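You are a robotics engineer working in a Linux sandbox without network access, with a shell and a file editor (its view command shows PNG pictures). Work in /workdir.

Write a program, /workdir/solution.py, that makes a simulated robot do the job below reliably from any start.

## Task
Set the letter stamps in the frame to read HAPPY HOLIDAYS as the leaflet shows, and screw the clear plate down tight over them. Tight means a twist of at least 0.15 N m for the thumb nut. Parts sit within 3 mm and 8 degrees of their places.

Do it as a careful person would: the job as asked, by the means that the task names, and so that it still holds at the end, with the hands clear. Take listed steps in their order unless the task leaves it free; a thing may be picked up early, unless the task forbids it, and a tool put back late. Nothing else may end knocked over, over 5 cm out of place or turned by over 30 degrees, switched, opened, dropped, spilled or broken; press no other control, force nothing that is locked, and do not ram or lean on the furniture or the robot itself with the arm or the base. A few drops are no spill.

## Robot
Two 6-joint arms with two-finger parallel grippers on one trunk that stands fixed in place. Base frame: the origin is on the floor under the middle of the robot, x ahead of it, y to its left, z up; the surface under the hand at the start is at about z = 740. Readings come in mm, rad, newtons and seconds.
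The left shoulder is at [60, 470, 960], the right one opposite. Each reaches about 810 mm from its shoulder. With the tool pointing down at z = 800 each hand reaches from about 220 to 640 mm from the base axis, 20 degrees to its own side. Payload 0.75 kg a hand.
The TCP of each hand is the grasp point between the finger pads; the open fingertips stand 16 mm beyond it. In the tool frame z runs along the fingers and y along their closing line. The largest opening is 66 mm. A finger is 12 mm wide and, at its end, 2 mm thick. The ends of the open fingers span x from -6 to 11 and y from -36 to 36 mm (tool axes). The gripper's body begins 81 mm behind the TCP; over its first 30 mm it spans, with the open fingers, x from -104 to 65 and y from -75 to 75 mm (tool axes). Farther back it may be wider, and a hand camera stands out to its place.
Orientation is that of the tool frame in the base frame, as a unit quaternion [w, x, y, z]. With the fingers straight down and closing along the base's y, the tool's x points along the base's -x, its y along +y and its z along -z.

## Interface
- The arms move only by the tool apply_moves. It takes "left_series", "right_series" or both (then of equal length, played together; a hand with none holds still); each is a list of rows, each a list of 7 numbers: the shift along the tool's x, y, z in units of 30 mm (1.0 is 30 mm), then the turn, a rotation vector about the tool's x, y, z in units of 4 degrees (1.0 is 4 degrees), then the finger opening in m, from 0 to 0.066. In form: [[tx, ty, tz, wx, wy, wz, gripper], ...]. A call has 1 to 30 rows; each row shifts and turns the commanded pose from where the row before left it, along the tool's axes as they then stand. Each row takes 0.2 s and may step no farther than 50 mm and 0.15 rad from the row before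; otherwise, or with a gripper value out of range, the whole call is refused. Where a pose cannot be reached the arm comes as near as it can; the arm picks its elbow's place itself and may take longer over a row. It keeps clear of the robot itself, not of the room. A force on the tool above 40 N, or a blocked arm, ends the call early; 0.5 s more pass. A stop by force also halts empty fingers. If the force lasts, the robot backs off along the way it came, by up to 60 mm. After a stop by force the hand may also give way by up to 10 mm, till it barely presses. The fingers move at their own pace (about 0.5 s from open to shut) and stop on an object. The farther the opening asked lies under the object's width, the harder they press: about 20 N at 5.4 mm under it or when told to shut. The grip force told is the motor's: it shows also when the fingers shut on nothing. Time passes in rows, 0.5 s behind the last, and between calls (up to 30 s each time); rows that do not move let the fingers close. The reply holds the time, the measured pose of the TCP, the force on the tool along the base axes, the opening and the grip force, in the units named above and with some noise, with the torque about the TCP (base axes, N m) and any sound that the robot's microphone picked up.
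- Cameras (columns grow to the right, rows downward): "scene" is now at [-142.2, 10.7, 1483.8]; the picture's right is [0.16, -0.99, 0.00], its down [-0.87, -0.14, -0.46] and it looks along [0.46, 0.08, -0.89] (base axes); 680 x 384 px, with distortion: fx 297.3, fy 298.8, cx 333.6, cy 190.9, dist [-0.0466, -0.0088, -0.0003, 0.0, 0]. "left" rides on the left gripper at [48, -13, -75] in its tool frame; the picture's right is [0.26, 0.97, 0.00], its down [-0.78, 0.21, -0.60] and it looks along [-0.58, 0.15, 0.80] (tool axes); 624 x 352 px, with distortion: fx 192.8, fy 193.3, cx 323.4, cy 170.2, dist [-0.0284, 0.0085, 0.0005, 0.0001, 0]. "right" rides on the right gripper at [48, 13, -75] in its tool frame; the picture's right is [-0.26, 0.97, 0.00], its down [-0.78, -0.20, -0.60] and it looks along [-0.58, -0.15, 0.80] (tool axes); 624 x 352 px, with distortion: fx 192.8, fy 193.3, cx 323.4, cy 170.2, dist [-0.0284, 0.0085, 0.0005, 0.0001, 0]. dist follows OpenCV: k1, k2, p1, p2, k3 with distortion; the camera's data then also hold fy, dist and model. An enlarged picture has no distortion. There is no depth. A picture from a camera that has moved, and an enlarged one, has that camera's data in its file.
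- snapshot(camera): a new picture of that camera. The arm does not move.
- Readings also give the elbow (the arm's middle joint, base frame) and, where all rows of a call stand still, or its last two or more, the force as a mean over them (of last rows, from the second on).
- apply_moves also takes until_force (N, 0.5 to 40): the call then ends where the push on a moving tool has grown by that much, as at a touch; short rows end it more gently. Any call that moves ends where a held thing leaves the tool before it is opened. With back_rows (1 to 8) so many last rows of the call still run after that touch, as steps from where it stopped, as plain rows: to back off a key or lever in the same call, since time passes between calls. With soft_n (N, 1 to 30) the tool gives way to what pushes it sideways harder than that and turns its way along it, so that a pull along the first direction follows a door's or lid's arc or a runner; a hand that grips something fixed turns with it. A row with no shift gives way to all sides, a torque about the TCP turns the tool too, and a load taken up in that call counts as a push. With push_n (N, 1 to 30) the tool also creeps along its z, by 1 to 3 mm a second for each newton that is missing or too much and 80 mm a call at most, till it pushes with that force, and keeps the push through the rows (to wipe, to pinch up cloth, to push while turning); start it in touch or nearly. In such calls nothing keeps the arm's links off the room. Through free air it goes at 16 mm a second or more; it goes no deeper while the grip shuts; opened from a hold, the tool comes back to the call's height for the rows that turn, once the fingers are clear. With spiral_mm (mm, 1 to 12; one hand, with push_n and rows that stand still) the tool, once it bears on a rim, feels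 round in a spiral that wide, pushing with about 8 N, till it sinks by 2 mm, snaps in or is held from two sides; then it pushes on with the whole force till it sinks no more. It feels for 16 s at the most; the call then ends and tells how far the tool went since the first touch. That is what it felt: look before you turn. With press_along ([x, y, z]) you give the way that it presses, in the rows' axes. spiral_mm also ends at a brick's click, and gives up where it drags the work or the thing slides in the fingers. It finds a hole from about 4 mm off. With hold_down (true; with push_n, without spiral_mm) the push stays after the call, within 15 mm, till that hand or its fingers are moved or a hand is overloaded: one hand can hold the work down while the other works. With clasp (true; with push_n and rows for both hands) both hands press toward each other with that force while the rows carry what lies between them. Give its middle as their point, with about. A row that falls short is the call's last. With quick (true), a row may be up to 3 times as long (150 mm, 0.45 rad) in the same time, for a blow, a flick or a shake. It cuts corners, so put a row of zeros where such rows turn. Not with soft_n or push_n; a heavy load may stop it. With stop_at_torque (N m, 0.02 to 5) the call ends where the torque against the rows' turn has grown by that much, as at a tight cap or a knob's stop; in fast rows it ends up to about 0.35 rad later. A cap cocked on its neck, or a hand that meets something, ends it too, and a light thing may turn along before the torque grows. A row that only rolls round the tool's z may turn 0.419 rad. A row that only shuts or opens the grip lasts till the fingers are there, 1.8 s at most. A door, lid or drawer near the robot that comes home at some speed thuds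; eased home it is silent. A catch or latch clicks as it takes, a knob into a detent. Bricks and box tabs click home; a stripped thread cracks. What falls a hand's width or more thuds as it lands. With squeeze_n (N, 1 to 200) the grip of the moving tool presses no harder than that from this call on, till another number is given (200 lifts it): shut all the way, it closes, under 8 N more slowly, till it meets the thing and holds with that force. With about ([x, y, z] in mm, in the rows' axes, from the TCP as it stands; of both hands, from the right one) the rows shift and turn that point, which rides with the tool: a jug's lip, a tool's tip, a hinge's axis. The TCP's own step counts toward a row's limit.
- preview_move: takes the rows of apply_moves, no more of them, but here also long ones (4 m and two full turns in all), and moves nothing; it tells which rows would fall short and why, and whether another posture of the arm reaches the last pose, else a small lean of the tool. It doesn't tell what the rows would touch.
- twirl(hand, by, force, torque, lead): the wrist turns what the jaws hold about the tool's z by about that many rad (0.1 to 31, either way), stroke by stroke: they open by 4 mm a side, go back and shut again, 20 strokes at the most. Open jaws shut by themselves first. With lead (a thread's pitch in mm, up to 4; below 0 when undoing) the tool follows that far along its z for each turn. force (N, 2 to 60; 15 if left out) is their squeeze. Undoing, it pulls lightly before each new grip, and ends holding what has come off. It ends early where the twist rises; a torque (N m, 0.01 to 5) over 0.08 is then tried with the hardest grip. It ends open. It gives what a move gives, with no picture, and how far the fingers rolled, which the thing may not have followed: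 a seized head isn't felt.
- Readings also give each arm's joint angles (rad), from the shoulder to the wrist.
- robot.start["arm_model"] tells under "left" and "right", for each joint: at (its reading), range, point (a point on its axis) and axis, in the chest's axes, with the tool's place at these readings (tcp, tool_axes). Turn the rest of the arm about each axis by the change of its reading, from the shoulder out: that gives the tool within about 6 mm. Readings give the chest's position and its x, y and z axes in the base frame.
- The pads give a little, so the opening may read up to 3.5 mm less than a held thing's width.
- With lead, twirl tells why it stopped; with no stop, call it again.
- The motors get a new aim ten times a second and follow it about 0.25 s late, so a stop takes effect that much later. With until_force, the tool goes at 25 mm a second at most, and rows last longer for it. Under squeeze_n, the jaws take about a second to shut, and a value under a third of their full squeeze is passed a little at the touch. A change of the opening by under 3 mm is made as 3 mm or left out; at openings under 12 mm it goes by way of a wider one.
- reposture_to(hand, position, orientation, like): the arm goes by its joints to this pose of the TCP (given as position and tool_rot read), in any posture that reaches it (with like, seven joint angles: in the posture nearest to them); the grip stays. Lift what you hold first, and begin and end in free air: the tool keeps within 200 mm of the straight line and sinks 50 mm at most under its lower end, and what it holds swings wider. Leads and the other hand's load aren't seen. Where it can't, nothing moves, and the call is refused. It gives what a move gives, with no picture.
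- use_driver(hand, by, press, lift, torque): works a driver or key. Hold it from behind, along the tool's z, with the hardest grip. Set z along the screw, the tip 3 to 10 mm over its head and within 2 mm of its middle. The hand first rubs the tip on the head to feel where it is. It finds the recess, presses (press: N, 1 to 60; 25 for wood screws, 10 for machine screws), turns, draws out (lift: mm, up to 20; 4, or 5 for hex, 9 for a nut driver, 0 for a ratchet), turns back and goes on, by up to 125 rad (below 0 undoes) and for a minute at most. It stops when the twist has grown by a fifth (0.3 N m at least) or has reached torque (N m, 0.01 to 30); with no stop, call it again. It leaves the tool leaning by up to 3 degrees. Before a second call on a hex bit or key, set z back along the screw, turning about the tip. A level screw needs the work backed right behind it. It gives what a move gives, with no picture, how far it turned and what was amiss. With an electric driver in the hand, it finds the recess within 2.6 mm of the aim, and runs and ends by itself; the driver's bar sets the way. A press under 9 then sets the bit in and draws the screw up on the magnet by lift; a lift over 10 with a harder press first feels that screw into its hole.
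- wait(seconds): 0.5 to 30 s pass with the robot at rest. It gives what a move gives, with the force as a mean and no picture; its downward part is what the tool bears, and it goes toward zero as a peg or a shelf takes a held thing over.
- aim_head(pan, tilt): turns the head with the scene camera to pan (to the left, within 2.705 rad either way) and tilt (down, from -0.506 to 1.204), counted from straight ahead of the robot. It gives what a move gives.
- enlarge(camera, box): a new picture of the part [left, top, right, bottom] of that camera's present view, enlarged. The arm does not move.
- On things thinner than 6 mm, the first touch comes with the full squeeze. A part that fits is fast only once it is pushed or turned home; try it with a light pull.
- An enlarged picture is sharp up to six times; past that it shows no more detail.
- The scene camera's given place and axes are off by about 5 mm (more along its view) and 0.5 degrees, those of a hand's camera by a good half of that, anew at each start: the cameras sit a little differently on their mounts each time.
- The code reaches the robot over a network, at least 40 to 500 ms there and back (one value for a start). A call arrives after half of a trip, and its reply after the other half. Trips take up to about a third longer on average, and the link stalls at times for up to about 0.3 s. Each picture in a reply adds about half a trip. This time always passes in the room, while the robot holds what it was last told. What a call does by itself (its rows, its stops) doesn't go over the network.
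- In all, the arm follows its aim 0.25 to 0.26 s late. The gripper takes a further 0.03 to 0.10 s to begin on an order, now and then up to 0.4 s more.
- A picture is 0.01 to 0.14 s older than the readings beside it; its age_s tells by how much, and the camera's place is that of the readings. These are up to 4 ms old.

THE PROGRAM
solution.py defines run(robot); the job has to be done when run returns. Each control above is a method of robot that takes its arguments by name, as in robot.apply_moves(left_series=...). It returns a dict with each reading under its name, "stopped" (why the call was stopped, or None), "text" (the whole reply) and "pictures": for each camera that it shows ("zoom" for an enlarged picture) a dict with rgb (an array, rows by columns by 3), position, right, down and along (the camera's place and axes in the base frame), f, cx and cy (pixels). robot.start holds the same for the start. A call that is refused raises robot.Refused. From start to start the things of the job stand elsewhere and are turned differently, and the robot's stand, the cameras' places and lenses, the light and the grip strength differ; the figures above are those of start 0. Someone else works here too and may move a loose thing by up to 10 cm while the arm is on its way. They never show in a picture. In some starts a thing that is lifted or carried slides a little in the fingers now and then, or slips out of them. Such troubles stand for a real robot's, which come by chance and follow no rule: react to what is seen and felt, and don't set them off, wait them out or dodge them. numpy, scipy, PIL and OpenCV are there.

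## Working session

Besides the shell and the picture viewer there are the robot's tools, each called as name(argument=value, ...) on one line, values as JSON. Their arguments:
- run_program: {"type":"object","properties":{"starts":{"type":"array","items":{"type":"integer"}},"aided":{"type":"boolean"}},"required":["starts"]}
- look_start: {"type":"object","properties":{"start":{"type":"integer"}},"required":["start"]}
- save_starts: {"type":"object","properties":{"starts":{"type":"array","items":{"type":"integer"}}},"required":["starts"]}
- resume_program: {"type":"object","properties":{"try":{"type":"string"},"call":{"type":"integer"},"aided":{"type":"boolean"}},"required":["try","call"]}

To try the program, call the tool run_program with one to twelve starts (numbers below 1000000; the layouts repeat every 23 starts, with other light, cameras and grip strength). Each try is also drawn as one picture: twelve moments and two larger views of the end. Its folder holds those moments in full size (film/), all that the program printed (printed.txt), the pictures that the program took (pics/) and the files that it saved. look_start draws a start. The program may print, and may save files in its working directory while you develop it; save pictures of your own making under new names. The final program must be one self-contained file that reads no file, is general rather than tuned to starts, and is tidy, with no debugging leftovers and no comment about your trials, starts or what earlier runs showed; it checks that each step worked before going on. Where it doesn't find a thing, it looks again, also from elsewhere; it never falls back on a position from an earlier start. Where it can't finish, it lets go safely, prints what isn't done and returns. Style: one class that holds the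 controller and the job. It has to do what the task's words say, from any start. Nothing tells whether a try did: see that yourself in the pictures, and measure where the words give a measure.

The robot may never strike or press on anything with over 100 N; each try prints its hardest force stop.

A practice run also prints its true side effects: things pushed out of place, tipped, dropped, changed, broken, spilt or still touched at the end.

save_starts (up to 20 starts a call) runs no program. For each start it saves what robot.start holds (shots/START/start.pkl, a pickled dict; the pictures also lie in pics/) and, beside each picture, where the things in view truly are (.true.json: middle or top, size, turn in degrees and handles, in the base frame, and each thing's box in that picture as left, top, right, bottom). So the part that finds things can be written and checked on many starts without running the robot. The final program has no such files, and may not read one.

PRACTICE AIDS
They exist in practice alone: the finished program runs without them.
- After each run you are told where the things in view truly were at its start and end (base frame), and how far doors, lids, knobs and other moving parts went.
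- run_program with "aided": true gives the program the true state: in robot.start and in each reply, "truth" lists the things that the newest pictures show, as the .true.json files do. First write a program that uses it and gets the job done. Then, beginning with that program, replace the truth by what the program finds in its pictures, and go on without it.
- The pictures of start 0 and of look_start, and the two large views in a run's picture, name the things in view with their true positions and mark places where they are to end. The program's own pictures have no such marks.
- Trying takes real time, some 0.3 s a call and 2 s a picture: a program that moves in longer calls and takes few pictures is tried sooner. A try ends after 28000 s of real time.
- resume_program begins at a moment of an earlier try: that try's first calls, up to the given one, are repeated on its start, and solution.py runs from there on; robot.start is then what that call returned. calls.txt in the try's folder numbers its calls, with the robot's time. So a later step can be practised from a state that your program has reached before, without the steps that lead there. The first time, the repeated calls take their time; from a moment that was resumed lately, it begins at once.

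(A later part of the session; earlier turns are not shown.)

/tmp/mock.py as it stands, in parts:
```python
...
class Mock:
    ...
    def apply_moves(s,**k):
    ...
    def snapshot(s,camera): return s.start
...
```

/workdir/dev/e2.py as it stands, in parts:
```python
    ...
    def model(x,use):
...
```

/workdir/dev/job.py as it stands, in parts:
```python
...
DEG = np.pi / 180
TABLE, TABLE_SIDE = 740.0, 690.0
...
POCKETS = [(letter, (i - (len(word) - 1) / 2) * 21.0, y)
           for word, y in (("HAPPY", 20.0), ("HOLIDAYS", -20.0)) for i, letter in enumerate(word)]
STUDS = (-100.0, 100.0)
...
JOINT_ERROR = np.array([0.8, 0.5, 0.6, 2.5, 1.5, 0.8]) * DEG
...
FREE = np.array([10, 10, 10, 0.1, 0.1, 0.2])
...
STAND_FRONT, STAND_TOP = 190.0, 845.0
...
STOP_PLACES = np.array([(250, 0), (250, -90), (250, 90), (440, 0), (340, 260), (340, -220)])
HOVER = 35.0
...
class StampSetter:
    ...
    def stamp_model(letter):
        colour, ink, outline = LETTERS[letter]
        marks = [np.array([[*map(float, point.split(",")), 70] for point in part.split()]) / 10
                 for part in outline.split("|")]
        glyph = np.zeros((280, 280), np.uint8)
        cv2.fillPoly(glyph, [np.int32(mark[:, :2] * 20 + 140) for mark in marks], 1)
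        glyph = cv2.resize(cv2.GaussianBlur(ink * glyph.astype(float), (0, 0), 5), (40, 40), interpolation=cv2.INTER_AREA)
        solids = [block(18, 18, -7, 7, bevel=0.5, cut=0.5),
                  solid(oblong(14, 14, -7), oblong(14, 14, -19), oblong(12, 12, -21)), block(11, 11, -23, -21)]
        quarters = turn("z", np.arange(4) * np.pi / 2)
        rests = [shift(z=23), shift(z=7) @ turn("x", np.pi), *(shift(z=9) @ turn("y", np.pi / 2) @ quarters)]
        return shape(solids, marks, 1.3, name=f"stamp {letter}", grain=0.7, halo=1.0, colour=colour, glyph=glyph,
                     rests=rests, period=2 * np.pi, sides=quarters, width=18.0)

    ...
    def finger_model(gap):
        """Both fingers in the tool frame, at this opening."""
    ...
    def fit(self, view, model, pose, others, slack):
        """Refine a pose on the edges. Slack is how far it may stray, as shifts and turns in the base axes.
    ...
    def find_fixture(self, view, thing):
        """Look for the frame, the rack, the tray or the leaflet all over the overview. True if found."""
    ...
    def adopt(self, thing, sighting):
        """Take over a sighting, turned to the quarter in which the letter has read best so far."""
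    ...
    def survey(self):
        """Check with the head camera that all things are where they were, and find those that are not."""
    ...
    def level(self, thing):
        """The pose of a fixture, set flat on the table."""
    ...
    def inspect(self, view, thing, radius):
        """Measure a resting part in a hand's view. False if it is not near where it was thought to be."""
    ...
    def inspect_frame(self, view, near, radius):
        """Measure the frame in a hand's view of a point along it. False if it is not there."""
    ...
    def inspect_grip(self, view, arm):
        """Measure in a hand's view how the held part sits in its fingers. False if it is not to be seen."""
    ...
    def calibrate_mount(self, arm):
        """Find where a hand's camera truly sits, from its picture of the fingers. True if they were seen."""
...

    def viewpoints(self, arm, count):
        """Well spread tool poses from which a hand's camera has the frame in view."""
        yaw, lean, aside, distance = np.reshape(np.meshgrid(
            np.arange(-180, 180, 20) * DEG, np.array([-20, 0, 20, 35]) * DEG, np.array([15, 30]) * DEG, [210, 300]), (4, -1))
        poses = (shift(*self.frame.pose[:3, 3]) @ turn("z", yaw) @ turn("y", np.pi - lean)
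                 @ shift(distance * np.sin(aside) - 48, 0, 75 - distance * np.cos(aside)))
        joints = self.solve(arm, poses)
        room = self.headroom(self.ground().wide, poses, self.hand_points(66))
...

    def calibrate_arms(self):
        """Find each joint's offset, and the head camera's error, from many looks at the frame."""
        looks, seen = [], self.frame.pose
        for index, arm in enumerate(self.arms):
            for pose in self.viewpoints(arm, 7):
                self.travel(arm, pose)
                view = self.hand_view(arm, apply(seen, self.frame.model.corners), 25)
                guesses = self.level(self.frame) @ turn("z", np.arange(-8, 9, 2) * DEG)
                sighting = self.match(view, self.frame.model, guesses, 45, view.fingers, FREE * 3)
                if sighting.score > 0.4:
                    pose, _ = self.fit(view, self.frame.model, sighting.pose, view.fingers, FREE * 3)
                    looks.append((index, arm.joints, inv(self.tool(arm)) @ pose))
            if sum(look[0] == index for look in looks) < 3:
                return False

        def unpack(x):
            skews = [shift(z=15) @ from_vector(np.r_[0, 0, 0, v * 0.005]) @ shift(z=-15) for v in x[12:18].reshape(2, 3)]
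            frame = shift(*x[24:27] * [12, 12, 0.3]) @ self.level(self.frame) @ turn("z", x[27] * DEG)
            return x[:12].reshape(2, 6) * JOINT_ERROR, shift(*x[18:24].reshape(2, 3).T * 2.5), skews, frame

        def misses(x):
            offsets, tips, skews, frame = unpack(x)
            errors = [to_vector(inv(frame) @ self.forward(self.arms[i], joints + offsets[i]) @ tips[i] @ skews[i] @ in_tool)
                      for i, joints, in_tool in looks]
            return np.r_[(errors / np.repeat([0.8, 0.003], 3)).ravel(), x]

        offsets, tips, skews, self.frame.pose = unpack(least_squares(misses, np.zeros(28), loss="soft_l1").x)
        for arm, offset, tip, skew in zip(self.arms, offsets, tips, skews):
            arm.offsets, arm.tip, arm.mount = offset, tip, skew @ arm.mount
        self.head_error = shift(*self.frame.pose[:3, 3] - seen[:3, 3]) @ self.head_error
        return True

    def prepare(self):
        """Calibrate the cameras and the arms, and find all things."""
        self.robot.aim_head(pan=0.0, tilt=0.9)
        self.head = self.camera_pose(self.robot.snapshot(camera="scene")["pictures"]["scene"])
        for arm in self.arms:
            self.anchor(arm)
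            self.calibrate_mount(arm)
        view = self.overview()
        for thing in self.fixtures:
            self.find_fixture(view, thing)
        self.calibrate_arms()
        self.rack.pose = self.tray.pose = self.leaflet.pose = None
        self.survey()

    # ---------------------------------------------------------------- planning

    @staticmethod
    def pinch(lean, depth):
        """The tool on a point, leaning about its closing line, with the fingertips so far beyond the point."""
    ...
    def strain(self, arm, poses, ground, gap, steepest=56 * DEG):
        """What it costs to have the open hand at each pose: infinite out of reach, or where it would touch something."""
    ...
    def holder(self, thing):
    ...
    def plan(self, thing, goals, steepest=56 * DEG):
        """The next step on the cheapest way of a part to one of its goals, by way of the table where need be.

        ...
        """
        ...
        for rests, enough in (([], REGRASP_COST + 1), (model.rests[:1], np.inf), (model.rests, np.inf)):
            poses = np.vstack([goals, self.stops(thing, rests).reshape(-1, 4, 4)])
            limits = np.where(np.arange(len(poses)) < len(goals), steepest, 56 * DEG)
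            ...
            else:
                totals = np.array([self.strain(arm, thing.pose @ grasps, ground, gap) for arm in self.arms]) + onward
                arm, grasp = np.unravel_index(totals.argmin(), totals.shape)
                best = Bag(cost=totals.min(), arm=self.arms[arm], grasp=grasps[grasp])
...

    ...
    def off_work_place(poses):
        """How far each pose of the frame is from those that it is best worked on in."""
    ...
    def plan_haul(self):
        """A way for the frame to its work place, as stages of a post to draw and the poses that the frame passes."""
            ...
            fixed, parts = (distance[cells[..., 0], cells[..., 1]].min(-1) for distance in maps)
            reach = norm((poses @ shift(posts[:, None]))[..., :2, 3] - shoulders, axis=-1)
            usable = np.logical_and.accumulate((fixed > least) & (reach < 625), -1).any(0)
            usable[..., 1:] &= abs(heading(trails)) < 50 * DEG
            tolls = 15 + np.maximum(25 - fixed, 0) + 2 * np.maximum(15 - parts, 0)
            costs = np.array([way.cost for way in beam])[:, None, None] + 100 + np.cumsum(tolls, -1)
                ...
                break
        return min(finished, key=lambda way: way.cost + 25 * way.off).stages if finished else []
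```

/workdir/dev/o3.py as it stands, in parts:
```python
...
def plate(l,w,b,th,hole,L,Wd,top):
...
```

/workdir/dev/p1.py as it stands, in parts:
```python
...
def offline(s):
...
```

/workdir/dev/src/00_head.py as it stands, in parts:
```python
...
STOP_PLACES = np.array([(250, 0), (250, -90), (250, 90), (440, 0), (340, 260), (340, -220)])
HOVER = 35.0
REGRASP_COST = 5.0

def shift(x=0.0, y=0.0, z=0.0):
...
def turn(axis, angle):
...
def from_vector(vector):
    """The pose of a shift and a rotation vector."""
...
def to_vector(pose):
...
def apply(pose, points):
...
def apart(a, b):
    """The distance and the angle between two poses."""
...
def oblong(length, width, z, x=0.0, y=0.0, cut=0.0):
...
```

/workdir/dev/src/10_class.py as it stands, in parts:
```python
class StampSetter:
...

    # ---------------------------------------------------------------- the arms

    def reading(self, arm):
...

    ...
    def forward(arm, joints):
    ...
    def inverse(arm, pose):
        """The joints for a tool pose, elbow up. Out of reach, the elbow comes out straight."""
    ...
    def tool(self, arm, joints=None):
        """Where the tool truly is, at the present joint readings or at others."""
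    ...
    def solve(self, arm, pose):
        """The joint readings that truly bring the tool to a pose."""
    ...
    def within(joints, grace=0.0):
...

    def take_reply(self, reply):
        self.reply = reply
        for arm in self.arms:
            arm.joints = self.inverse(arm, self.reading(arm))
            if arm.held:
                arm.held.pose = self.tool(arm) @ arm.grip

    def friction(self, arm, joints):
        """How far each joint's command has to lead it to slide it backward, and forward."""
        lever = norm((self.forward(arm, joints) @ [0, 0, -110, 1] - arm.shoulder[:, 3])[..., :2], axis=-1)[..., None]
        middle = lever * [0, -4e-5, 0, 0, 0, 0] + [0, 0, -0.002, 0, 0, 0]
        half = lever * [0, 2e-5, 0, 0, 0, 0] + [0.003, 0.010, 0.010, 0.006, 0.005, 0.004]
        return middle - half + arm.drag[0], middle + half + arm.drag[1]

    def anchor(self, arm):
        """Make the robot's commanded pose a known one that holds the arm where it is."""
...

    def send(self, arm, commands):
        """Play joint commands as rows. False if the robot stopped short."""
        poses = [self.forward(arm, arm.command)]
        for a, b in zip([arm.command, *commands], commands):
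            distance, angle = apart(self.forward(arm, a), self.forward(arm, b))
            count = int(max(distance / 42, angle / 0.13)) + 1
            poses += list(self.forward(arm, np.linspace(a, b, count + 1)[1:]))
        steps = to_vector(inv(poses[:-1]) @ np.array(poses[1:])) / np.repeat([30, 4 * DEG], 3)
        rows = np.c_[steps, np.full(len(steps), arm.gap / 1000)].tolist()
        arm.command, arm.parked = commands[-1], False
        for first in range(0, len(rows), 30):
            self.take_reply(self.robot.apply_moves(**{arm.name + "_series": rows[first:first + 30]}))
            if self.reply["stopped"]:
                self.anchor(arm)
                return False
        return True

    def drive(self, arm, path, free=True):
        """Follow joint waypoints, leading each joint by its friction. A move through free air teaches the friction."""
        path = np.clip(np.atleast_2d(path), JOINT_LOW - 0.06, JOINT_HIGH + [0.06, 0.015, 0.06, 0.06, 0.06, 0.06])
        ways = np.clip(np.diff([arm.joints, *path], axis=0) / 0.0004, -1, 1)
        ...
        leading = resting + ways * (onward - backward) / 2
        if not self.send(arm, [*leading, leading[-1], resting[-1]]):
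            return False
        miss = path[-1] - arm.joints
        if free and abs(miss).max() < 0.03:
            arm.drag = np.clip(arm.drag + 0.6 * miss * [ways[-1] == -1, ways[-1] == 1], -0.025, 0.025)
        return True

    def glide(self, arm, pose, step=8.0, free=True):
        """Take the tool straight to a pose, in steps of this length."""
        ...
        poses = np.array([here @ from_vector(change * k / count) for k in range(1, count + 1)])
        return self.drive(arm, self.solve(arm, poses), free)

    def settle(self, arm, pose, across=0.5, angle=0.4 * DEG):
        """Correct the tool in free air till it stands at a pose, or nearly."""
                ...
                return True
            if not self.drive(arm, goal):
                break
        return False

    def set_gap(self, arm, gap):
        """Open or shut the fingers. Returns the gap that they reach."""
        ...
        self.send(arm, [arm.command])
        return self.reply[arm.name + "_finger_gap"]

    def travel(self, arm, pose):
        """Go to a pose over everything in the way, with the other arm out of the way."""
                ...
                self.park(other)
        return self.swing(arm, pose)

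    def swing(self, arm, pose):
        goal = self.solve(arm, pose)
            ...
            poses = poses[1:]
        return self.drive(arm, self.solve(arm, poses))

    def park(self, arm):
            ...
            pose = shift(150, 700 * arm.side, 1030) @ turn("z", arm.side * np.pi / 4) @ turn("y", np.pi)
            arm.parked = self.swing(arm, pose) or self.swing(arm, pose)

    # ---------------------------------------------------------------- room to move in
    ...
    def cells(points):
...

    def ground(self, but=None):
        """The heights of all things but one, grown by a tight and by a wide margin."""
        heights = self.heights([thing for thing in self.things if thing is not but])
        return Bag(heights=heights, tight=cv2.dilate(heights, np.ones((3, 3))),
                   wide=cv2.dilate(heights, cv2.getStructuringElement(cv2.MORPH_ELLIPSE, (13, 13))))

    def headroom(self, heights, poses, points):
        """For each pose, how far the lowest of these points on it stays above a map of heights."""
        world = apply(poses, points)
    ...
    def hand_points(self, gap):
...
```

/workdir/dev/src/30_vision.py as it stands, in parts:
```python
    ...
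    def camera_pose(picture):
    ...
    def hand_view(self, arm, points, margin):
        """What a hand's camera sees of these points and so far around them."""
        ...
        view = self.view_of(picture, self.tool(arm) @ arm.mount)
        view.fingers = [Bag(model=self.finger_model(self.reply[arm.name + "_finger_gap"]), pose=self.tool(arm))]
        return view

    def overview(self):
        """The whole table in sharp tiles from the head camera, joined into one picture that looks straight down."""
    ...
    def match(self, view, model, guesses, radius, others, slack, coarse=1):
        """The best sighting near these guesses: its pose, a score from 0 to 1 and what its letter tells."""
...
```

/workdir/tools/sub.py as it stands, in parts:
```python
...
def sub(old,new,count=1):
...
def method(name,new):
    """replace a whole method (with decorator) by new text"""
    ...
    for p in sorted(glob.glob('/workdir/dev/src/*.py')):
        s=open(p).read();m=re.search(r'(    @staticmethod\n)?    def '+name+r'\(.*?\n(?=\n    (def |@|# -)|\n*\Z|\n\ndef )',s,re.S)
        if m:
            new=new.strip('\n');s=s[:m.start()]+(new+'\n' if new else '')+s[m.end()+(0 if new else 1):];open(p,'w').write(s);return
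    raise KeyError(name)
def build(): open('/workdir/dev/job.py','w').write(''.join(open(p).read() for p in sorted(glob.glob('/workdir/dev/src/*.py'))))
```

View /workdir/view/a.png

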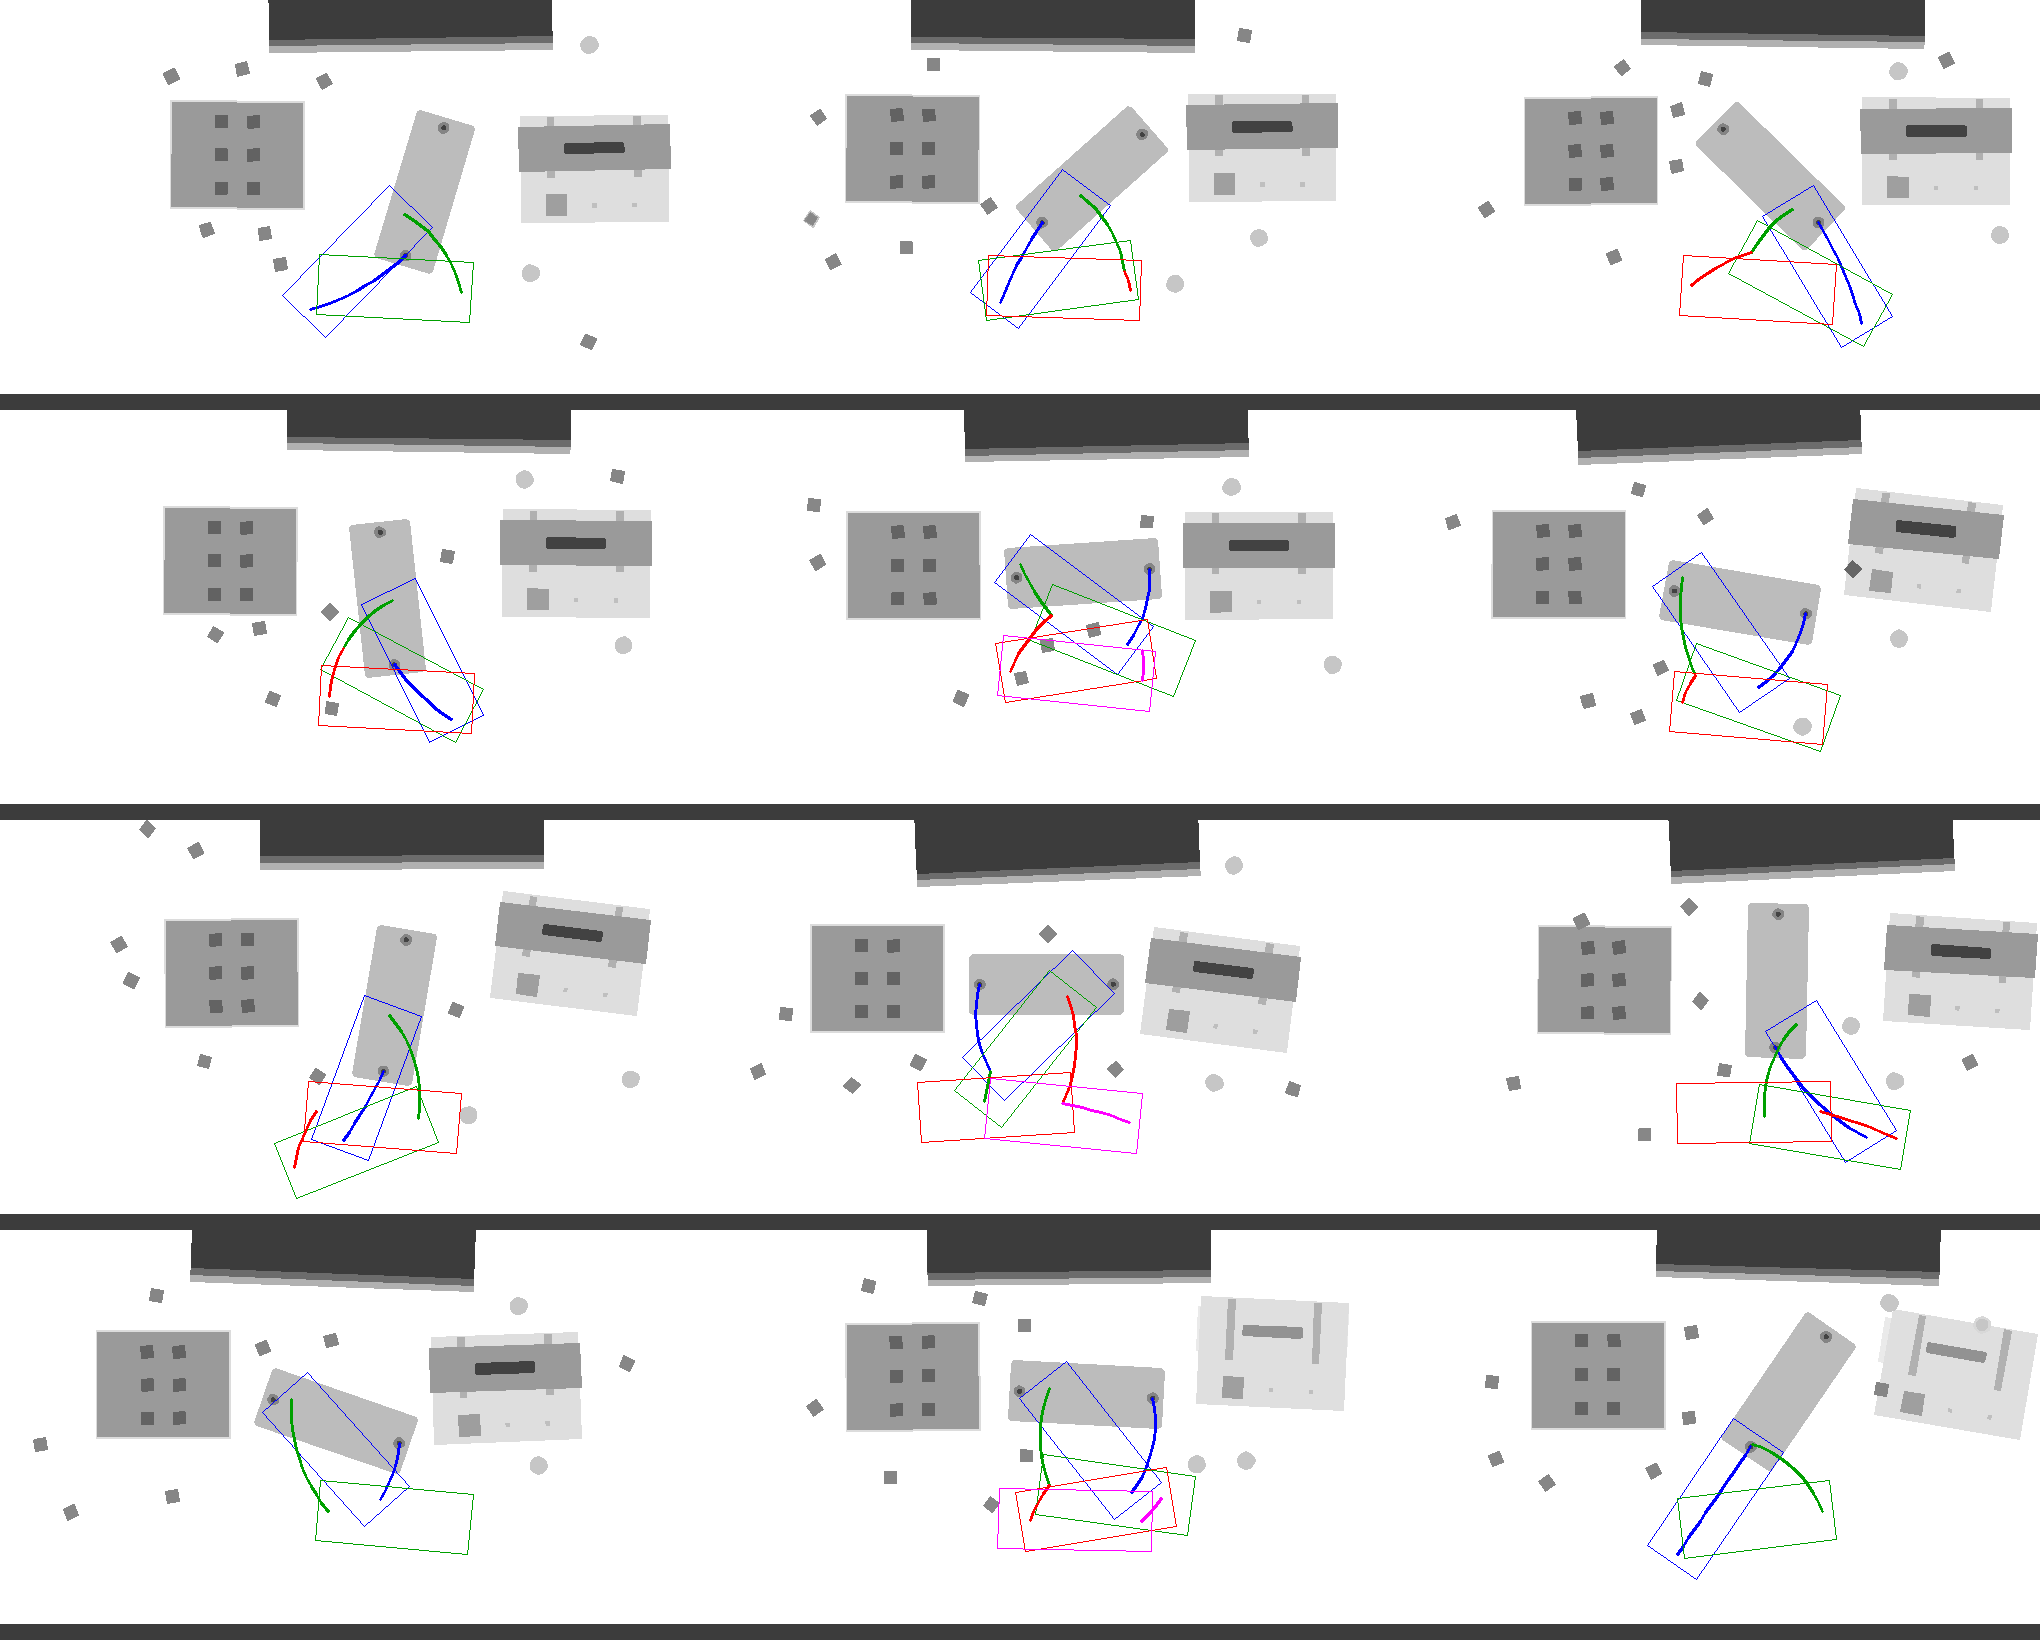

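```bash
cd /workdir && cat > /tmp/e.py <<'E'
import sys;sys.path.insert(0,'/workdir/tools')
from sub import *
sub('''    # ---------------------------------------------------------------- the arms
''','''    @staticmethod
    def check(condition, trouble):
        if not condition:
            raise RuntimeError(trouble)

    # ---------------------------------------------------------------- the arms
''')
method('take_reply','''
    def take_reply(self, reply):
        self.reply = reply
        for arm in self.arms:
            arm.joints = self.inverse(arm, self.reading(arm))
            if arm.held and self.gap(arm) < arm.held.model.width - 6:
                arm.held.pose = arm.held = None
            elif arm.held:
                arm.held.pose = self.tool(arm) @ arm.grip

    def gap(self, arm):
        return self.reply[arm.name + "_finger_gap"]
''')
sub('self.finger_model(self.reply[arm.name + "_finger_gap"])','self.finger_model(self.gap(arm))')
method('send','''
    def send(self, arm, commands):
        """Play joint commands as rows."""
        poses = [self.forward(arm, arm.command)]
        for a, b in zip([arm.command, *commands], commands):
            distance, angle = apart(self.forward(arm, a), self.forward(arm, b))
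            count = int(max(distance / 42, angle / 0.13)) + 1
            poses += list(self.forward(arm, np.linspace(a, b, count + 1)[1:]))
        steps = to_vector(inv(poses[:-1]) @ np.array(poses[1:])) / np.repeat([30, 4 * DEG], 3)
        rows = np.c_[steps, np.full(len(steps), arm.gap / 1000)].tolist()
        arm.command, arm.parked, held = commands[-1], False, arm.held
        for first in range(0, len(rows), 30):
            self.take_reply(self.robot.apply_moves(**{arm.name + "_series": rows[first:first + 30]}))
            trouble = "it slipped out of the fingers" if arm.held is not held else self.reply["stopped"]
            if trouble:
                self.anchor(arm)
            self.check(not trouble, trouble)
''')
sub('''        if not self.send(arm, [*leading, leading[-1], resting[-1]]):
            return False
''','''        self.send(arm, [*leading, leading[-1], resting[-1]])
''')
sub('''-0.025, 0.025)
        return True
''','''-0.025, 0.025)
''')
sub("        return self.drive(arm, self.solve(arm, poses), free)","        self.drive(arm, self.solve(arm, poses), free)")
sub('''                return True
            if not self.drive(arm, goal):
                break
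        return False
''','''                break
            self.drive(arm, goal)
''')
sub('''        return self.reply[arm.name + "_finger_gap"]

    def travel''','''        return self.gap(arm)

    def travel''')
sub("        return self.swing(arm, pose)\n","        self.swing(arm, pose)\n")
sub("        return self.drive(arm, self.solve(arm, poses))\n","        self.drive(arm, self.solve(arm, poses))\n")
sub("            arm.parked = self.swing(arm, pose) or self.swing(arm, pose)\n","            self.swing(arm, pose)\n            arm.parked = True\n")
method('ground','''
    def ground(self, but=None):
        """The heights of all things but one and what is set in it, grown by a tight and by a wide margin."""
        heights = self.heights([thing for thing in self.things
                                if thing is not but and (but is not self.frame or thing.seat is None)])
        return Bag(heights=heights, tight=cv2.dilate(heights, np.ones((3, 3))),
                   wide=cv2.dilate(heights, cv2.getStructuringElement(cv2.MORPH_ELLIPSE, (13, 13))))
''')
sub('''                totals = np.array([self.strain(arm, thing.pose @ grasps, ground, gap) for arm in self.arms]) + onward
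''','''                totals = onward + [self.strain(arm, thing.pose @ grasps, ground, gap)
                                   + np.minimum(2 * apart(self.tool(arm), thing.pose @ grasps)[1] + arm.parked, 1)
                                   for arm in self.arms]
''')
sub('''            reach = norm((poses @ shift(posts[:, None]))[..., :2, 3] - shoulders, axis=-1)
            usable = np.logical_and.accumulate((fixed > least) & (reach < 625), -1).any(0)
''','''            hands = (poses @ shift(posts[:, None]))[..., :2, 3]
            reached = (norm(hands - shoulders, axis=-1) < 625) & (hands[..., 0] > STAND_FRONT + 55)
            usable = np.logical_and.accumulate((fixed > least) & reached, -1).any(0)
''')
sub("+ 2 * np.maximum(15 - parts, 0)","+ np.maximum(20 - parts, 0)")
sub("way.cost + 25 * way.off","way.cost + 40 * way.off")
method('viewpoints','''
    def viewpoints(self, arm, point, count):
        """Well spread tool poses from which a hand's camera has a point on the table in view."""
        yaw, lean, aside, distance = np.reshape(np.meshgrid(
            np.arange(-180, 180, 20) * DEG, np.array([-20, 0, 20, 35]) * DEG, np.array([15, 30]) * DEG, [210, 300]), (4, -1))
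        poses = (shift(*point) @ turn("z", yaw) @ turn("y", np.pi - lean)
                 @ shift(distance * np.sin(aside) - 48, 0, 75 - distance * np.cos(aside)))
        joints = self.solve(arm, poses)
        room = self.headroom(self.ground().wide, poses, self.hand_points(66))
        usable = self.within(joints, -0.15) & (room > 50) & (poses[:, 2, 3] > TABLE + 110)
        poses, joints, lean = poses[usable], joints[usable] * [3, 2, 1, 1, 1, 1], lean[usable]
        chosen = list(np.argsort(abs(joints[:, 5]) + abs(lean))[:1])
        while len(chosen) < min(count, len(poses)):
            chosen.append(norm(joints[:, None] - joints[chosen], axis=2).min(1).argmax())
        return poses[sorted(chosen, key=lambda i: joints[i, 5])]
''')
method('calibrate_arms','''
    def calibrate_arms(self):
        """Find each joint's offset, and where the fixtures truly stand, from many looks at them."""
        fixtures, looks = [self.frame, self.rack, self.tray], []
        for i, arm in enumerate(self.arms):
            for k, thing in enumerate(fixtures):
                if thing.pose is None or (k > 0 and thing.pose[1, 3] * arm.side < 0):
                    continue
                for pose in self.viewpoints(arm, thing.pose[:3, 3], 2 if k else 5):
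                    self.travel(arm, pose)
                    view = self.hand_view(arm, apply(thing.pose, thing.model.corners), 25)
                    guesses = self.level(thing) @ turn("z", np.arange(-8, 9, 2) * DEG)
                    sighting = self.match(view, thing.model, guesses, 45, view.fingers, FREE * 3)
                    if sighting.score > 0.4:
                        pose, _ = self.fit(view, thing.model, sighting.pose, view.fingers, FREE * 3)
                        looks.append((i, k, arm.joints, inv(self.tool(arm)) @ pose))
            self.check(sum(look[0] == i for look in looks) > 3, f"the {arm.name} hand's camera does not see the frame")
        guesses = np.array([np.eye(4) if thing.pose is None else self.level(thing) for thing in fixtures])

        def unpack(x):
            skews = [shift(z=15) @ from_vector(np.r_[0, 0, 0, v * 0.005]) @ shift(z=-15) for v in x[12:18].reshape(2, 3)]
            places = shift(12 * x[24:27], 12 * x[27:30], x[30:33] * [0.3, 1, 1]) @ guesses @ turn("z", x[33:] * DEG)
            return x[:12].reshape(2, 6) * JOINT_ERROR, shift(*x[18:24].reshape(2, 3).T * 2.5), skews, places

        def misses(x):
            offsets, tips, skews, places = unpack(x)
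            errors = [to_vector(inv(places[k]) @ self.forward(self.arms[i], joints + offsets[i]) @ tips[i] @ skews[i] @ seen)
                      / np.repeat([0.8, 0.003], 3) / (2 if k else 1) for i, k, joints, seen in looks]
            return np.r_[np.ravel(errors), x]

        offsets, tips, skews, places = unpack(least_squares(misses, np.zeros(36), loss="soft_l1").x)
        for arm, offset, tip, skew in zip(self.arms, offsets, tips, skews):
            arm.offsets, arm.tip, arm.mount = offset, tip, skew @ arm.mount
        self.calibrate_head([(fixtures[k], places[k]) for k in {look[1] for look in looks}])

    def calibrate_head(self, places):
        """Correct the head camera's pose so that it sees things where the hands have found them, and set them there."""
        seen = np.vstack([apply(inv(self.head) @ thing.pose, oblong(200, 100, 0)) for thing, _ in places])
        found = np.vstack([apply(inv(self.head) @ place, oblong(200, 100, 0)) for _, place in places])
        slack = np.array([6, 6, 9, 0.01, 0.01, 0.01])

        def misses(x):
            moved = apply(inv(from_vector(x * slack)), found)
            return np.r_[(moved[:, :2] / moved[:, 2:] * seen[:, 2:] - seen[:, :2]).ravel() / 1.5, x]

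        self.head_error = self.head @ from_vector(least_squares(misses, np.zeros(6)).x * slack) @ inv(self.head)
        for thing, place in places:
            thing.pose = place
''')
method('prepare','''
    def prepare(self):
        """Calibrate the cameras and the arms, and find all things."""
        self.robot.aim_head(pan=0.0, tilt=0.9)
        self.head = self.camera_pose(self.robot.snapshot(camera="scene")["pictures"]["scene"])
        for arm in self.arms:
            self.anchor(arm)
            self.calibrate_mount(arm)
        view = self.overview()
        for thing in self.fixtures:
            self.find_fixture(view, thing)
        self.check(self.frame.pose is not None, "the frame is not to be seen")
        self.calibrate_arms()
        self.leaflet.pose = None
        self.survey()
''')
E
python3 /tmp/e.py
cat > dev/src/60_handle.py <<'E'

    # ---------------------------------------------------------------- handling

    def reach_to(self, arm, pose, across):
        self.glide(arm, pose)
        self.settle(arm, pose, across)

    def rise(self, arm, height=HOVER):
        self.glide(arm, shift(z=height) @ self.tool(arm), free=False)

    def grip(self, arm, pose, width):
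        """Come straight down to a pose from above it, and shut the fingers on something of this width."""
        arm.gap = width + 10
        self.reach_to(arm, shift(z=HOVER - 10) @ pose, 1.5)
        self.glide(arm, pose, 5.0)
        self.check(apart(self.tool(arm), pose)[0] < 6, "the fingers are held up")
        self.settle(arm, pose, 0.8, 1.5 * DEG)
        self.check(width - 4 < self.set_gap(arm, 0.0) < width + 3, "the fingers have missed it")

    def let_go(self, arm):
        arm.held = None
        self.set_gap(arm, min(self.gap(arm) + 11, 66))
        self.rise(arm)

    def pick(self, thing, goals, steepest):
        """Look at a resting part from close by, and lift it by the grasp that suits its way to a goal."""
        for looks in range(4):
            step = self.plan(thing, goals, steepest)
            self.check(step, "no grasp leads to its place")
            arm, pose = step.arm, thing.pose @ step.grasp
            if looks and not arm.parked and apart(self.tool(arm), pose)[1] < 22 * DEG:
                break
            arm.gap = 56.0
            self.travel(arm, shift(z=HOVER) @ pose)
            if not self.inspect(self.hand_view(arm, apply(thing.pose, thing.model.corners), 14), thing, 14):
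                thing.pose = None
            self.check(thing.pose is not None, "it is not where it was")
        else:
            self.check(False, "no grasp holds good")
        self.grip(arm, pose, thing.model.width)
        arm.held, arm.grip, thing.seat = thing, inv(self.tool(arm)) @ thing.pose, None
        self.rise(arm)
        self.look_at_grip(arm)

    def look_at_grip(self, arm):
        view = self.hand_view(arm, apply(arm.held.pose, arm.held.model.corners), 8)
        self.check(self.inspect_grip(view, arm), "it is not to be seen in the fingers")

    def put_down(self, arm, pose):
        """Set the held part on the table."""
        self.look_at_grip(arm)
        self.reach_to(arm, shift(z=5) @ pose @ inv(arm.grip), 1.0)
        self.glide(arm, shift(z=-2) @ pose @ inv(arm.grip), 2.5, free=False)
        thing = arm.held
        self.let_go(arm)
        thing.pose = shift(*thing.pose[:3, 3] * [1, 1, 0] - pose[:3, 3] * [1, 1, 0]) @ pose

    def carry(self, thing, goals, height, steepest=56 * DEG):
        """Bring a part over one of its goals, setting it down for a new grasp as needed. Returns the arm and that goal."""
        for _ in range(5):
            if not self.holder(thing):
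                self.pick(thing, goals, steepest)
            step = self.plan(thing, goals, steepest)
            self.check(step, "there is no place to put it")
            self.travel(step.arm, shift(z=height if step.final else HOVER) @ step.pose @ inv(step.arm.grip))
            if step.final:
                return step.arm, step.pose
            self.put_down(step.arm, step.pose)
        self.check(False, "no grasp leads to its place")

    def look_at_seat(self, arm, thing, seat, radius):
        """Measure the frame around a seat in it. Returns the view."""
        corners = thing.model.corners
        view = self.hand_view(arm, np.vstack([apply(thing.pose, corners), apply(self.frame.pose @ seat, corners)]), 28)
        if arm.held:
            self.check(self.inspect_grip(view, arm), "it is not to be seen in the fingers")
        if not self.inspect_frame(view, seat[0, 3], radius):
            self.frame.pose = None
        self.check(self.frame.pose is not None, "the frame is not where it was")
        return view

    def line_up(self, arm, seat, height):
        """Hold the part so far above its seat, lined up by eye. Returns the tool's pose with the part seated."""
        for radius, across in ((8, 1.0), (3, 0.5)):
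            self.look_at_seat(arm, arm.held, seat, radius)
            seated = self.frame.pose @ seat @ inv(arm.grip)
            if apart(self.tool(arm), shift(z=height) @ seated)[0] > 3:
                self.glide(arm, shift(z=height) @ seated, 5.0)
            self.settle(arm, shift(z=height) @ seated, across)
        return seated

    def sink(self, arm, pose, slack):
        """Lower the tool gently to a pose, and check that it gets to within so much of that height."""
        self.glide(arm, pose, 2.5, free=False)
        self.check(self.tool(arm)[2, 3] - pose[2, 3] < slack, "it does not go down")

    def confirm_seat(self, arm, thing, seats):
        """Check by eye that a part has come to rest in one of these seats."""
        view = self.look_at_seat(arm, thing, seats[0], 3)
        if not self.inspect(view, thing, 4):
            thing.pose = None
        self.check(thing.pose is not None, "it is not in its place")
        distances, angles = apart(self.frame.pose @ seats, thing.pose)
        self.check(distances[angles.argmin()] < 2 and angles.min() < 6 * DEG, "it does not sit right")
        thing.seat = seats[angles.argmin()]

    # ---------------------------------------------------------------- the job

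    def set_stamp(self, stamp, x, y):
        seats = shift(x, y, 7) @ turn("z", np.arange(0, 2 * np.pi, stamp.model.period))
        arm, goal = self.carry(stamp, self.frame.pose @ seats, 16 + 25)
        seated = self.line_up(arm, inv(self.frame.pose) @ goal, 16 + 3)
        self.sink(arm, shift(z=9) @ seated, 4.5)
        self.sink(arm, shift(z=-1.5) @ seated, 6)
        self.let_go(arm)
        self.confirm_seat(arm, stamp, seats)

    def draw_frame(self, post, path):
        """Take the frame by a post and draw it along a path, as far as one grasp lasts."""
        ways, leans = np.reshape(np.meshgrid(np.arange(0, 360, 15) * DEG, np.arange(-20, 41, 10) * DEG), (2, -1))
        grasps, ground = shift(post, 0, 9) @ turn("z", ways) @ self.pinch(leans, 3.5), self.ground(self.frame)
        costs = np.array([self.strain(arm, path[:, None] @ grasps, ground, 30) for arm in self.arms])
        costs = np.maximum.accumulate(costs, 1)
        i, k = np.unravel_index(np.minimum(costs, 20).sum(1).argmin(), costs[:, 0].shape)
        arm, grasp, path = self.arms[i], grasps[k], path[np.isfinite(costs[i, :, k])]
        self.check(len(path) > 1, "no hand reaches the post")
        arm.gap = 56.0
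        self.travel(arm, shift(z=HOVER + 15) @ path[0] @ grasp)
        self.look_at_post(arm, post, 12)
        path = self.frame.pose @ inv(path[0]) @ path
        self.grip(arm, path[0] @ grasp, 16)
        fine = np.array([a @ from_vector(to_vector(inv(a) @ b) * share) for a, b in zip(path, path[1:]) for share in (0.5, 1)])
        self.frame.pose = None
        self.drive(arm, self.solve(arm, fine @ grasp), free=False)
        self.adopt(self.frame, Bag(pose=self.tool(arm) @ inv(grasp), votes=0))
        self.let_go(arm)
        self.look_at_post(arm, post, 20)

    def look_at_post(self, arm, post, radius):
        view = self.hand_view(arm, apply(self.frame.pose, oblong(130, 90, 0, post / 2)), radius)
        if not self.inspect_frame(view, post, radius):
            self.frame.pose = None
        self.check(self.frame.pose is not None, "the frame is not where it was")

    def haul_frame(self):
        """Bring the frame to its work place, first setting aside the parts that are in its way."""
        for _ in range(20):
            if self.off_work_place(self.frame.pose) < 12:
                return
            stages = self.plan_haul()
            self.check(stages, "there is no way for the frame")
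            area = np.reshape(np.meshgrid(np.linspace(-115, 115, 24), np.linspace(-45, 45, 10), [0]), (3, -1)).T
            swept = apply(np.vstack([path for _, path in stages]), area).reshape(-1, 3)
            in_way = [part for part in self.parts if part.seat is None and part.pose is not None
                      and norm(swept[:, :2] - part.pose[:2, 3], axis=1).min() < 25]
            if in_way:
                goals = self.stops(in_way[0], in_way[0].model.rests[:1], ASIDE_PLACES, swept, 45)
                self.put_down(*self.carry(in_way[0], goals, HOVER))
            else:
                self.draw_frame(*stages[0])
        self.check(False, "the frame does not get to its work place")

    def recover(self):
        """Get the hands clear after a step has gone wrong, and look for what is missing."""
        for arm in self.arms:
            if not arm.parked and self.tool(arm)[2, 3] < TABLE + 100:
                self.rise(arm, 20) if arm.held else self.let_go(arm)
        if any(thing.pose is None for thing in [self.frame] + self.parts):
            self.survey()

    def attempt(self, name, step, *arguments):
        """Do a step, and try again where it goes wrong."""
        for tries in range(6):
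            try:
                if tries:
                    self.recover()
                return step(*arguments)
            except RuntimeError as error:
                trouble = f"{name}: {error}"
                print(trouble)
        self.check(False, trouble)
E
cat > /tmp/e.py <<'E'
import sys;sys.path.insert(0,'/workdir/tools')
from sub import *
method('stops','''
    def stops(self, thing, rests, places, keep_clear=(), room=15):
        """Poses for a part on the free patches of table nearest to some places, with room around it."""
        taken = self.ground(thing).heights > TABLE
        taken[tuple(self.cells(np.reshape(keep_clear, (-1, 3))).T)] = True
        spots = np.reshape(np.meshgrid(np.arange(240, 560, 10), np.arange(-480, 490, 10)), (2, -1)).T
        spots = spots[self.distances(taken)[tuple(self.cells(spots).T)] > thing.model.radius + room]
        spots = np.unique(spots[norm(spots[:, None] - places, axis=2).argsort(0)[:1].ravel()], axis=0)
        poses = [shift(*spot, TABLE) @ turn("z", angle) @ rest for spot in spots for rest in rests
                 for angle in np.arange(0, thing.model.period if abs(rest[2, 2]) > 0.5 else 2 * np.pi, 15 * DEG)]
        return np.reshape(poses, (-1, 4, 4))
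''')
sub("self.stops(thing, rests).reshape(-1, 4, 4)","self.stops(thing, rests, STOP_PLACES)")
sub("HOVER = 35.0\n","ASIDE_PLACES = np.array([(300, 330), (300, -280)])\nHOVER = 35.0\n")
sub("rests=rests, period=2 * np.pi, sides=quarters",'rests=rests, period=np.pi if letter in "IO" else 2 * np.pi, sides=quarters')
build()
E
python3 /tmp/e.py
cat > dev/p2.py <<'E'
from p1 import *
def desc(S,arm,T): return f"{arm.name[0]}{np.arccos(-T[2,2])/DEG*np.sign(-T[2,0]+1e-9):.0f}"
for s in map(int,sys.argv[1:]):
    S=offline(s);t0=time.time()
    for a in S.arms: a.parked=True
    st=S.plan_haul();S.frame.pose=st[-1][1][-1];out=[]
    area = np.reshape(np.meshgrid(np.linspace(-115, 115, 24), np.linspace(-45, 45, 10), [0]), (3, -1)).T
    swept = apply(np.vstack([path for _, path in st]), area).reshape(-1, 3)
    def sim(th,goals,steep=56*DEG):
        o=th.model.name[-1]+':'
        for _ in range(5):
            p=S.plan(th,goals,steep)
            if not p: return o+'NONE'
            a=p.arm;T=th.pose@p.grasp;o+=desc(S,a,T)+'d%.0f'%(inv(p.grasp)[2,3]-15);a.held=th;a.grip=inv(p.grasp);c=p.cost
            p=S.plan(th,goals,steep);a.held=None;th.pose=p.pose;o+='>'+desc(S,a,p.pose@inv(a.grip))[1:]+('' if p.final else f'@{p.pose[0,3]:.0f},{p.pose[1,3]:.0f} ')
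            if p.final: return o+f'({c:.0f})'
        return o+'LOOP'
    F=S.frame.pose;S.frame.pose=st[0][1][0]
    for part in S.parts:
        if norm(swept[:, :2] - part.pose[:2, 3], axis=1).min() < 25: out.append('clear '+sim(part,S.stops(part,part.model.rests[:1],ASIDE_PLACES,swept,45)))
    S.frame.pose=F
    for th,(l,x,y) in zip(S.stamps,POCKETS):
        out.append(sim(th,F@shift(x,y,7)@turn('z',np.arange(0,2*np.pi,th.model.period))))
    S.plate.pose[2,3]=778
    out.append(sim(S.plate,F@shift(z=32)@turn('z',np.array([0,np.pi]))))
    for th,x in zip(S.nuts,STUDS): out.append(sim(th,F@shift(x,0,39.7)@turn('z',np.arange(12)*np.pi/6),3*DEG))
    print(s,f'{time.time()-t0:.0f}s',len(st),' | '.join(out),flush=True)
E
cd dev; export OMP_NUM_THREADS=1; (timeout 500 python3 p2.py 0 1 2 3 4 5 > /tmp/a.txt 2>&1 &  timeout 500 python3 p2.py 6 7 8 9 10 11 > /tmp/b.txt 2>&1; wait); cat /tmp/a.txt /tmp/b.txt
```

```text
0 4s 2 H:l-20d-0>-20(3) | A:l40d-4>40@340,260 l0d-4>0(2) | P:l-0d-4>0(2) | P:l-0d-4>0(2) | Y:r10d-4>10@440,0 l-10d-4>-10(3) | H:l-10d-4>-10(2) | O:l-10d-4>-10(4) | L:l-0d-4>0(2) | I:l-0d-4>0(2) | D:l0d-4>0(2) | A:l-0d-4>0(2) | Y:l0d-4>0(2) | S:l-0d-4>0(2) | e:r-0d-4>0(1) | t:r-0d-4>0(1) | t:r30d2>30@440,0 l-10d-4>-10@340,260 l0d-4>0(1)
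1 9s 3 H:l0d-4>0(1) | A:l0d-0>0(4) | P:l-0d-4>0(2) | P:l-0d-4>0(2) | Y:l30d-0>30(5) | H:l50d-0>-40@440,0 r40d-4>-50@340,-220 r0d-4>0(1) | O:l0d-4>0(2) | L:l-0d-4>0(2) | I:l-0d-4>0(2) | D:l0d-4>0(2) | A:l-0d-4>0(2) | Y:NONE | S:l0d-4>0(1) | e:r-10d-4>-10(1) | t:r-0d-4>0(1) | t:l20d-4>20@340,260 l0d-4>0(1)
2 3s 3 H:l30d-0>30(4) | A:l-0d-4>0(2) | P:l-20d-0>-20(4) | P:l-0d-4>0(2) | Y:l-0d-4>0(2) | H:l0d-4>0(1) | O:l40d-4>40@340,260 l0d-4>0(2) | L:l-0d-4>0(2) | I:l-0d-4>0(2) | D:l0d-4>0(2) | A:l-0d-4>0(2) | Y:r30d-0>30(5) | S:l-0d-4>0(2) | e:r-10d-4>-10(1) | t:r30d-4>30@440,0 l-10d-4>-10@340,260 l0d-4>0(1) | t:r-0d-4>0(1)
3 3s 3 clear Y:l-0d-4>0(1) | H:l0d-4>0(1) | A:l-0d-4>0(2) | P:l0d-4>0(2) | P:l-0d-4>0(2) | Y:r-20d-0>-20(4) | H:l0d-4>0(1) | O:r40d-0>40(8) | L:l-0d-4>0(2) | I:l-0d-4>0(2) | D:l0d-4>0(2) | A:l-0d-4>0(2) | Y:l0d-4>0(2) | S:l-0d-4>0(2) | e:r-10d-4>-10(1) | t:r-0d-4>0(1) | t:r30d2>30@440,0 l-10d-4>-10@340,260 l0d-4>0(1)
4 4s 5 clear A:l-0d-4>0(1) | clear O:l-10d-4>-10(1) | clear Y:l-10d-4>-10(1) | H:l0d-4>0(1) | A:l0d-4>0(2) | P:l-0d-4>0(2) | P:l-0d-4>0(2) | Y:r50d-4>50@340,-220 r0d-4>0(2) | H:l-0d-4>0(1) | O:l0d-4>0(2) | L:l-0d-4>0(2) | I:l-0d-4>0(2) | D:l0d-4>0(2) | A:l-0d-4>0(2) | Y:l0d-4>0(2) | S:l0d-4>0(2) | e:r0d-4>0(1) | t:r30d-4>30@440,0 l-10d-4>-10@340,260 l0d-4>0(1) | t:r-0d-4>0(1)
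5 3s 3 clear Y:l-10d-4>-10(1) | clear t:l-0d-4>0(1) | H:l20d-0>20(3) | A:l-0d-4>0(2) | P:l-0d-4>0(2) | P:l-0d-4>0(2) | Y:l0d-4>0(2) | H:l-0d-4>0(1) | O:l-30d-4>-30@340,260 l0d-4>0(2) | L:l-0d-4>0(2) | I:l-0d-4>0(2) | D:l-0d-4>0(2) | A:l-0d-4>0(2) | Y:r20d-0>20(6) | S:l-0d-4>0(2) | e:r-10d-4>-10(1) | t:l0d-4>0(1) | t:r-10d-4>-10@250,0 l-10d-4>-10@340,260 l0d-4>0(1)
6 6s 3 clear H:l-0d-4>0(1) | clear t:r-0d-4>0(1) | H:l-0d-4>0(1) | A:l0d-4>0(2) | P:l50d-4>50@340,260 l0d-4>0(2) | P:l-0d-4>0(2) | Y:NONE | H:l0d-4>0(1) | O:l0d-4>0(2) | L:l-0d-4>0(2) | I:l-0d-4>0(2) | D:l0d-4>0(2) | A:l-0d-4>0(2) | Y:l40d-0>40(5) | S:l-0d-4>0(2) | e:r-10d-4>-10(1) | t:r0d-4>0(1) | t:r-10d-4>-10@250,0 l-10d-4>-10@340,260 l0d-4>0(1)
7 4s 4 clear O:r-0d-4>0(1) | H:l-0d-4>0(1) | A:l-0d-4>0(2) | P:l30d-4>30@340,260 l0d-4>0(2) | P:l-0d-4>0(2) | Y:l-0d-4>0(2) | H:l0d-4>0(1) | O:r-20d-0>-20(4) | L:l-0d-4>0(2) | I:l-0d-4>0(2) | D:l-0d-4>0(2) | A:l-0d-4>0(2) | Y:r-0d-4>0(2) | S:l-0d-4>0(2) | e:r-10d-4>-10(1) | t:r-10d-4>-10@250,0 l-10d-4>-10@340,260 l0d-4>0(1) | t:NONE
8 4s 3 clear A:l0d-4>0(1) | clear t:r-0d-4>0(1) | H:l0d-4>0(1) | A:l0d-4>0(2) | P:l-0d2>0(10) | P:l-0d-4>0(2) | Y:l30d-0>30(5) | H:l0d-4>0(1) | O:l-0d-4>0(2) | L:l-0d-4>0(2) | I:l-0d-4>0(2) | D:l0d-4>0(2) | A:l-0d-4>0(2) | Y:r-10d-4>-10@440,0 l-10d-4>-10(3) | S:l-0d-4>0(2) | e:r0d-4>0(1) | t:r0d-4>0(1) | t:r-10d-4>-10@250,0 l-10d-4>-10@340,260 l0d-4>0(1)
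9 3s 2 H:l-30d-1>-30(4) | A:l-0d-4>0(2) | P:l-0d-4>0(2) | P:l-0d-4>0(2) | Y:l-10d-4>-10(3) | H:l0d-4>0(1) | O:l20d-4>20@340,260 l0d-4>0(2) | L:l-0d-4>0(2) | I:l-0d-4>0(2) | D:l-0d-4>0(2) | A:l-0d-4>0(2) | Y:r0d-4>0(2) | S:l-0d-4>0(2) | e:r-20d-4>-20(2) | t:r-10d-4>-10@250,0 l-10d-4>-10@340,260 l0d-4>0(1) | t:r30d-0>30@440,0 r-10d-4>-10@340,-220 r0d-4>0(1)
10 4s 4 clear A:l0d-4>0(1) | clear Y:l-10d-4>-10(1) | clear t:r-0d-4>0(1) | H:l-30d-1>-30(5) | A:l0d-4>0(2) | P:l20d-4>20@340,260 l0d-4>0(2) | P:l-0d-4>0(2) | Y:l0d-4>0(2) | H:l0d-4>0(1) | O:l30d-4>30@340,260 l0d-4>0(2) | L:l-0d-4>0(2) | I:l-0d-4>0(2) | D:l0d-4>0(3) | A:l0d-4>0(2) | Y:l0d-4>0(2) | S:l-0d-4>0(2) | e:r-20d-4>-20(2) | t:r-10d-4>-10@250,0 l-10d-4>-10@340,260 l0d-4>0(1) | t:r-0d-4>0(1)
11 4s 3 H:l0d-4>0(1) | A:l-0d-4>0(2) | P:l-30d-4>-30@340,260 l0d-4>0(2) | P:l-0d-4>0(2) | Y:l-0d-4>0(2) | H:l0d-4>0(1) | O:l0d-4>0(2) | L:l-0d-4>0(2) | I:l-0d-4>0(2) | D:l-10d-0>-10(3) | A:l0d-4>0(2) | Y:r0d-4>0(2) | S:l-0d-4>0(2) | e:r-10d-4>-10(1) | t:r30d-4>30@440,0 l-10d-4>-10@340,260 l0d-4>0(1) | t:NONE
```

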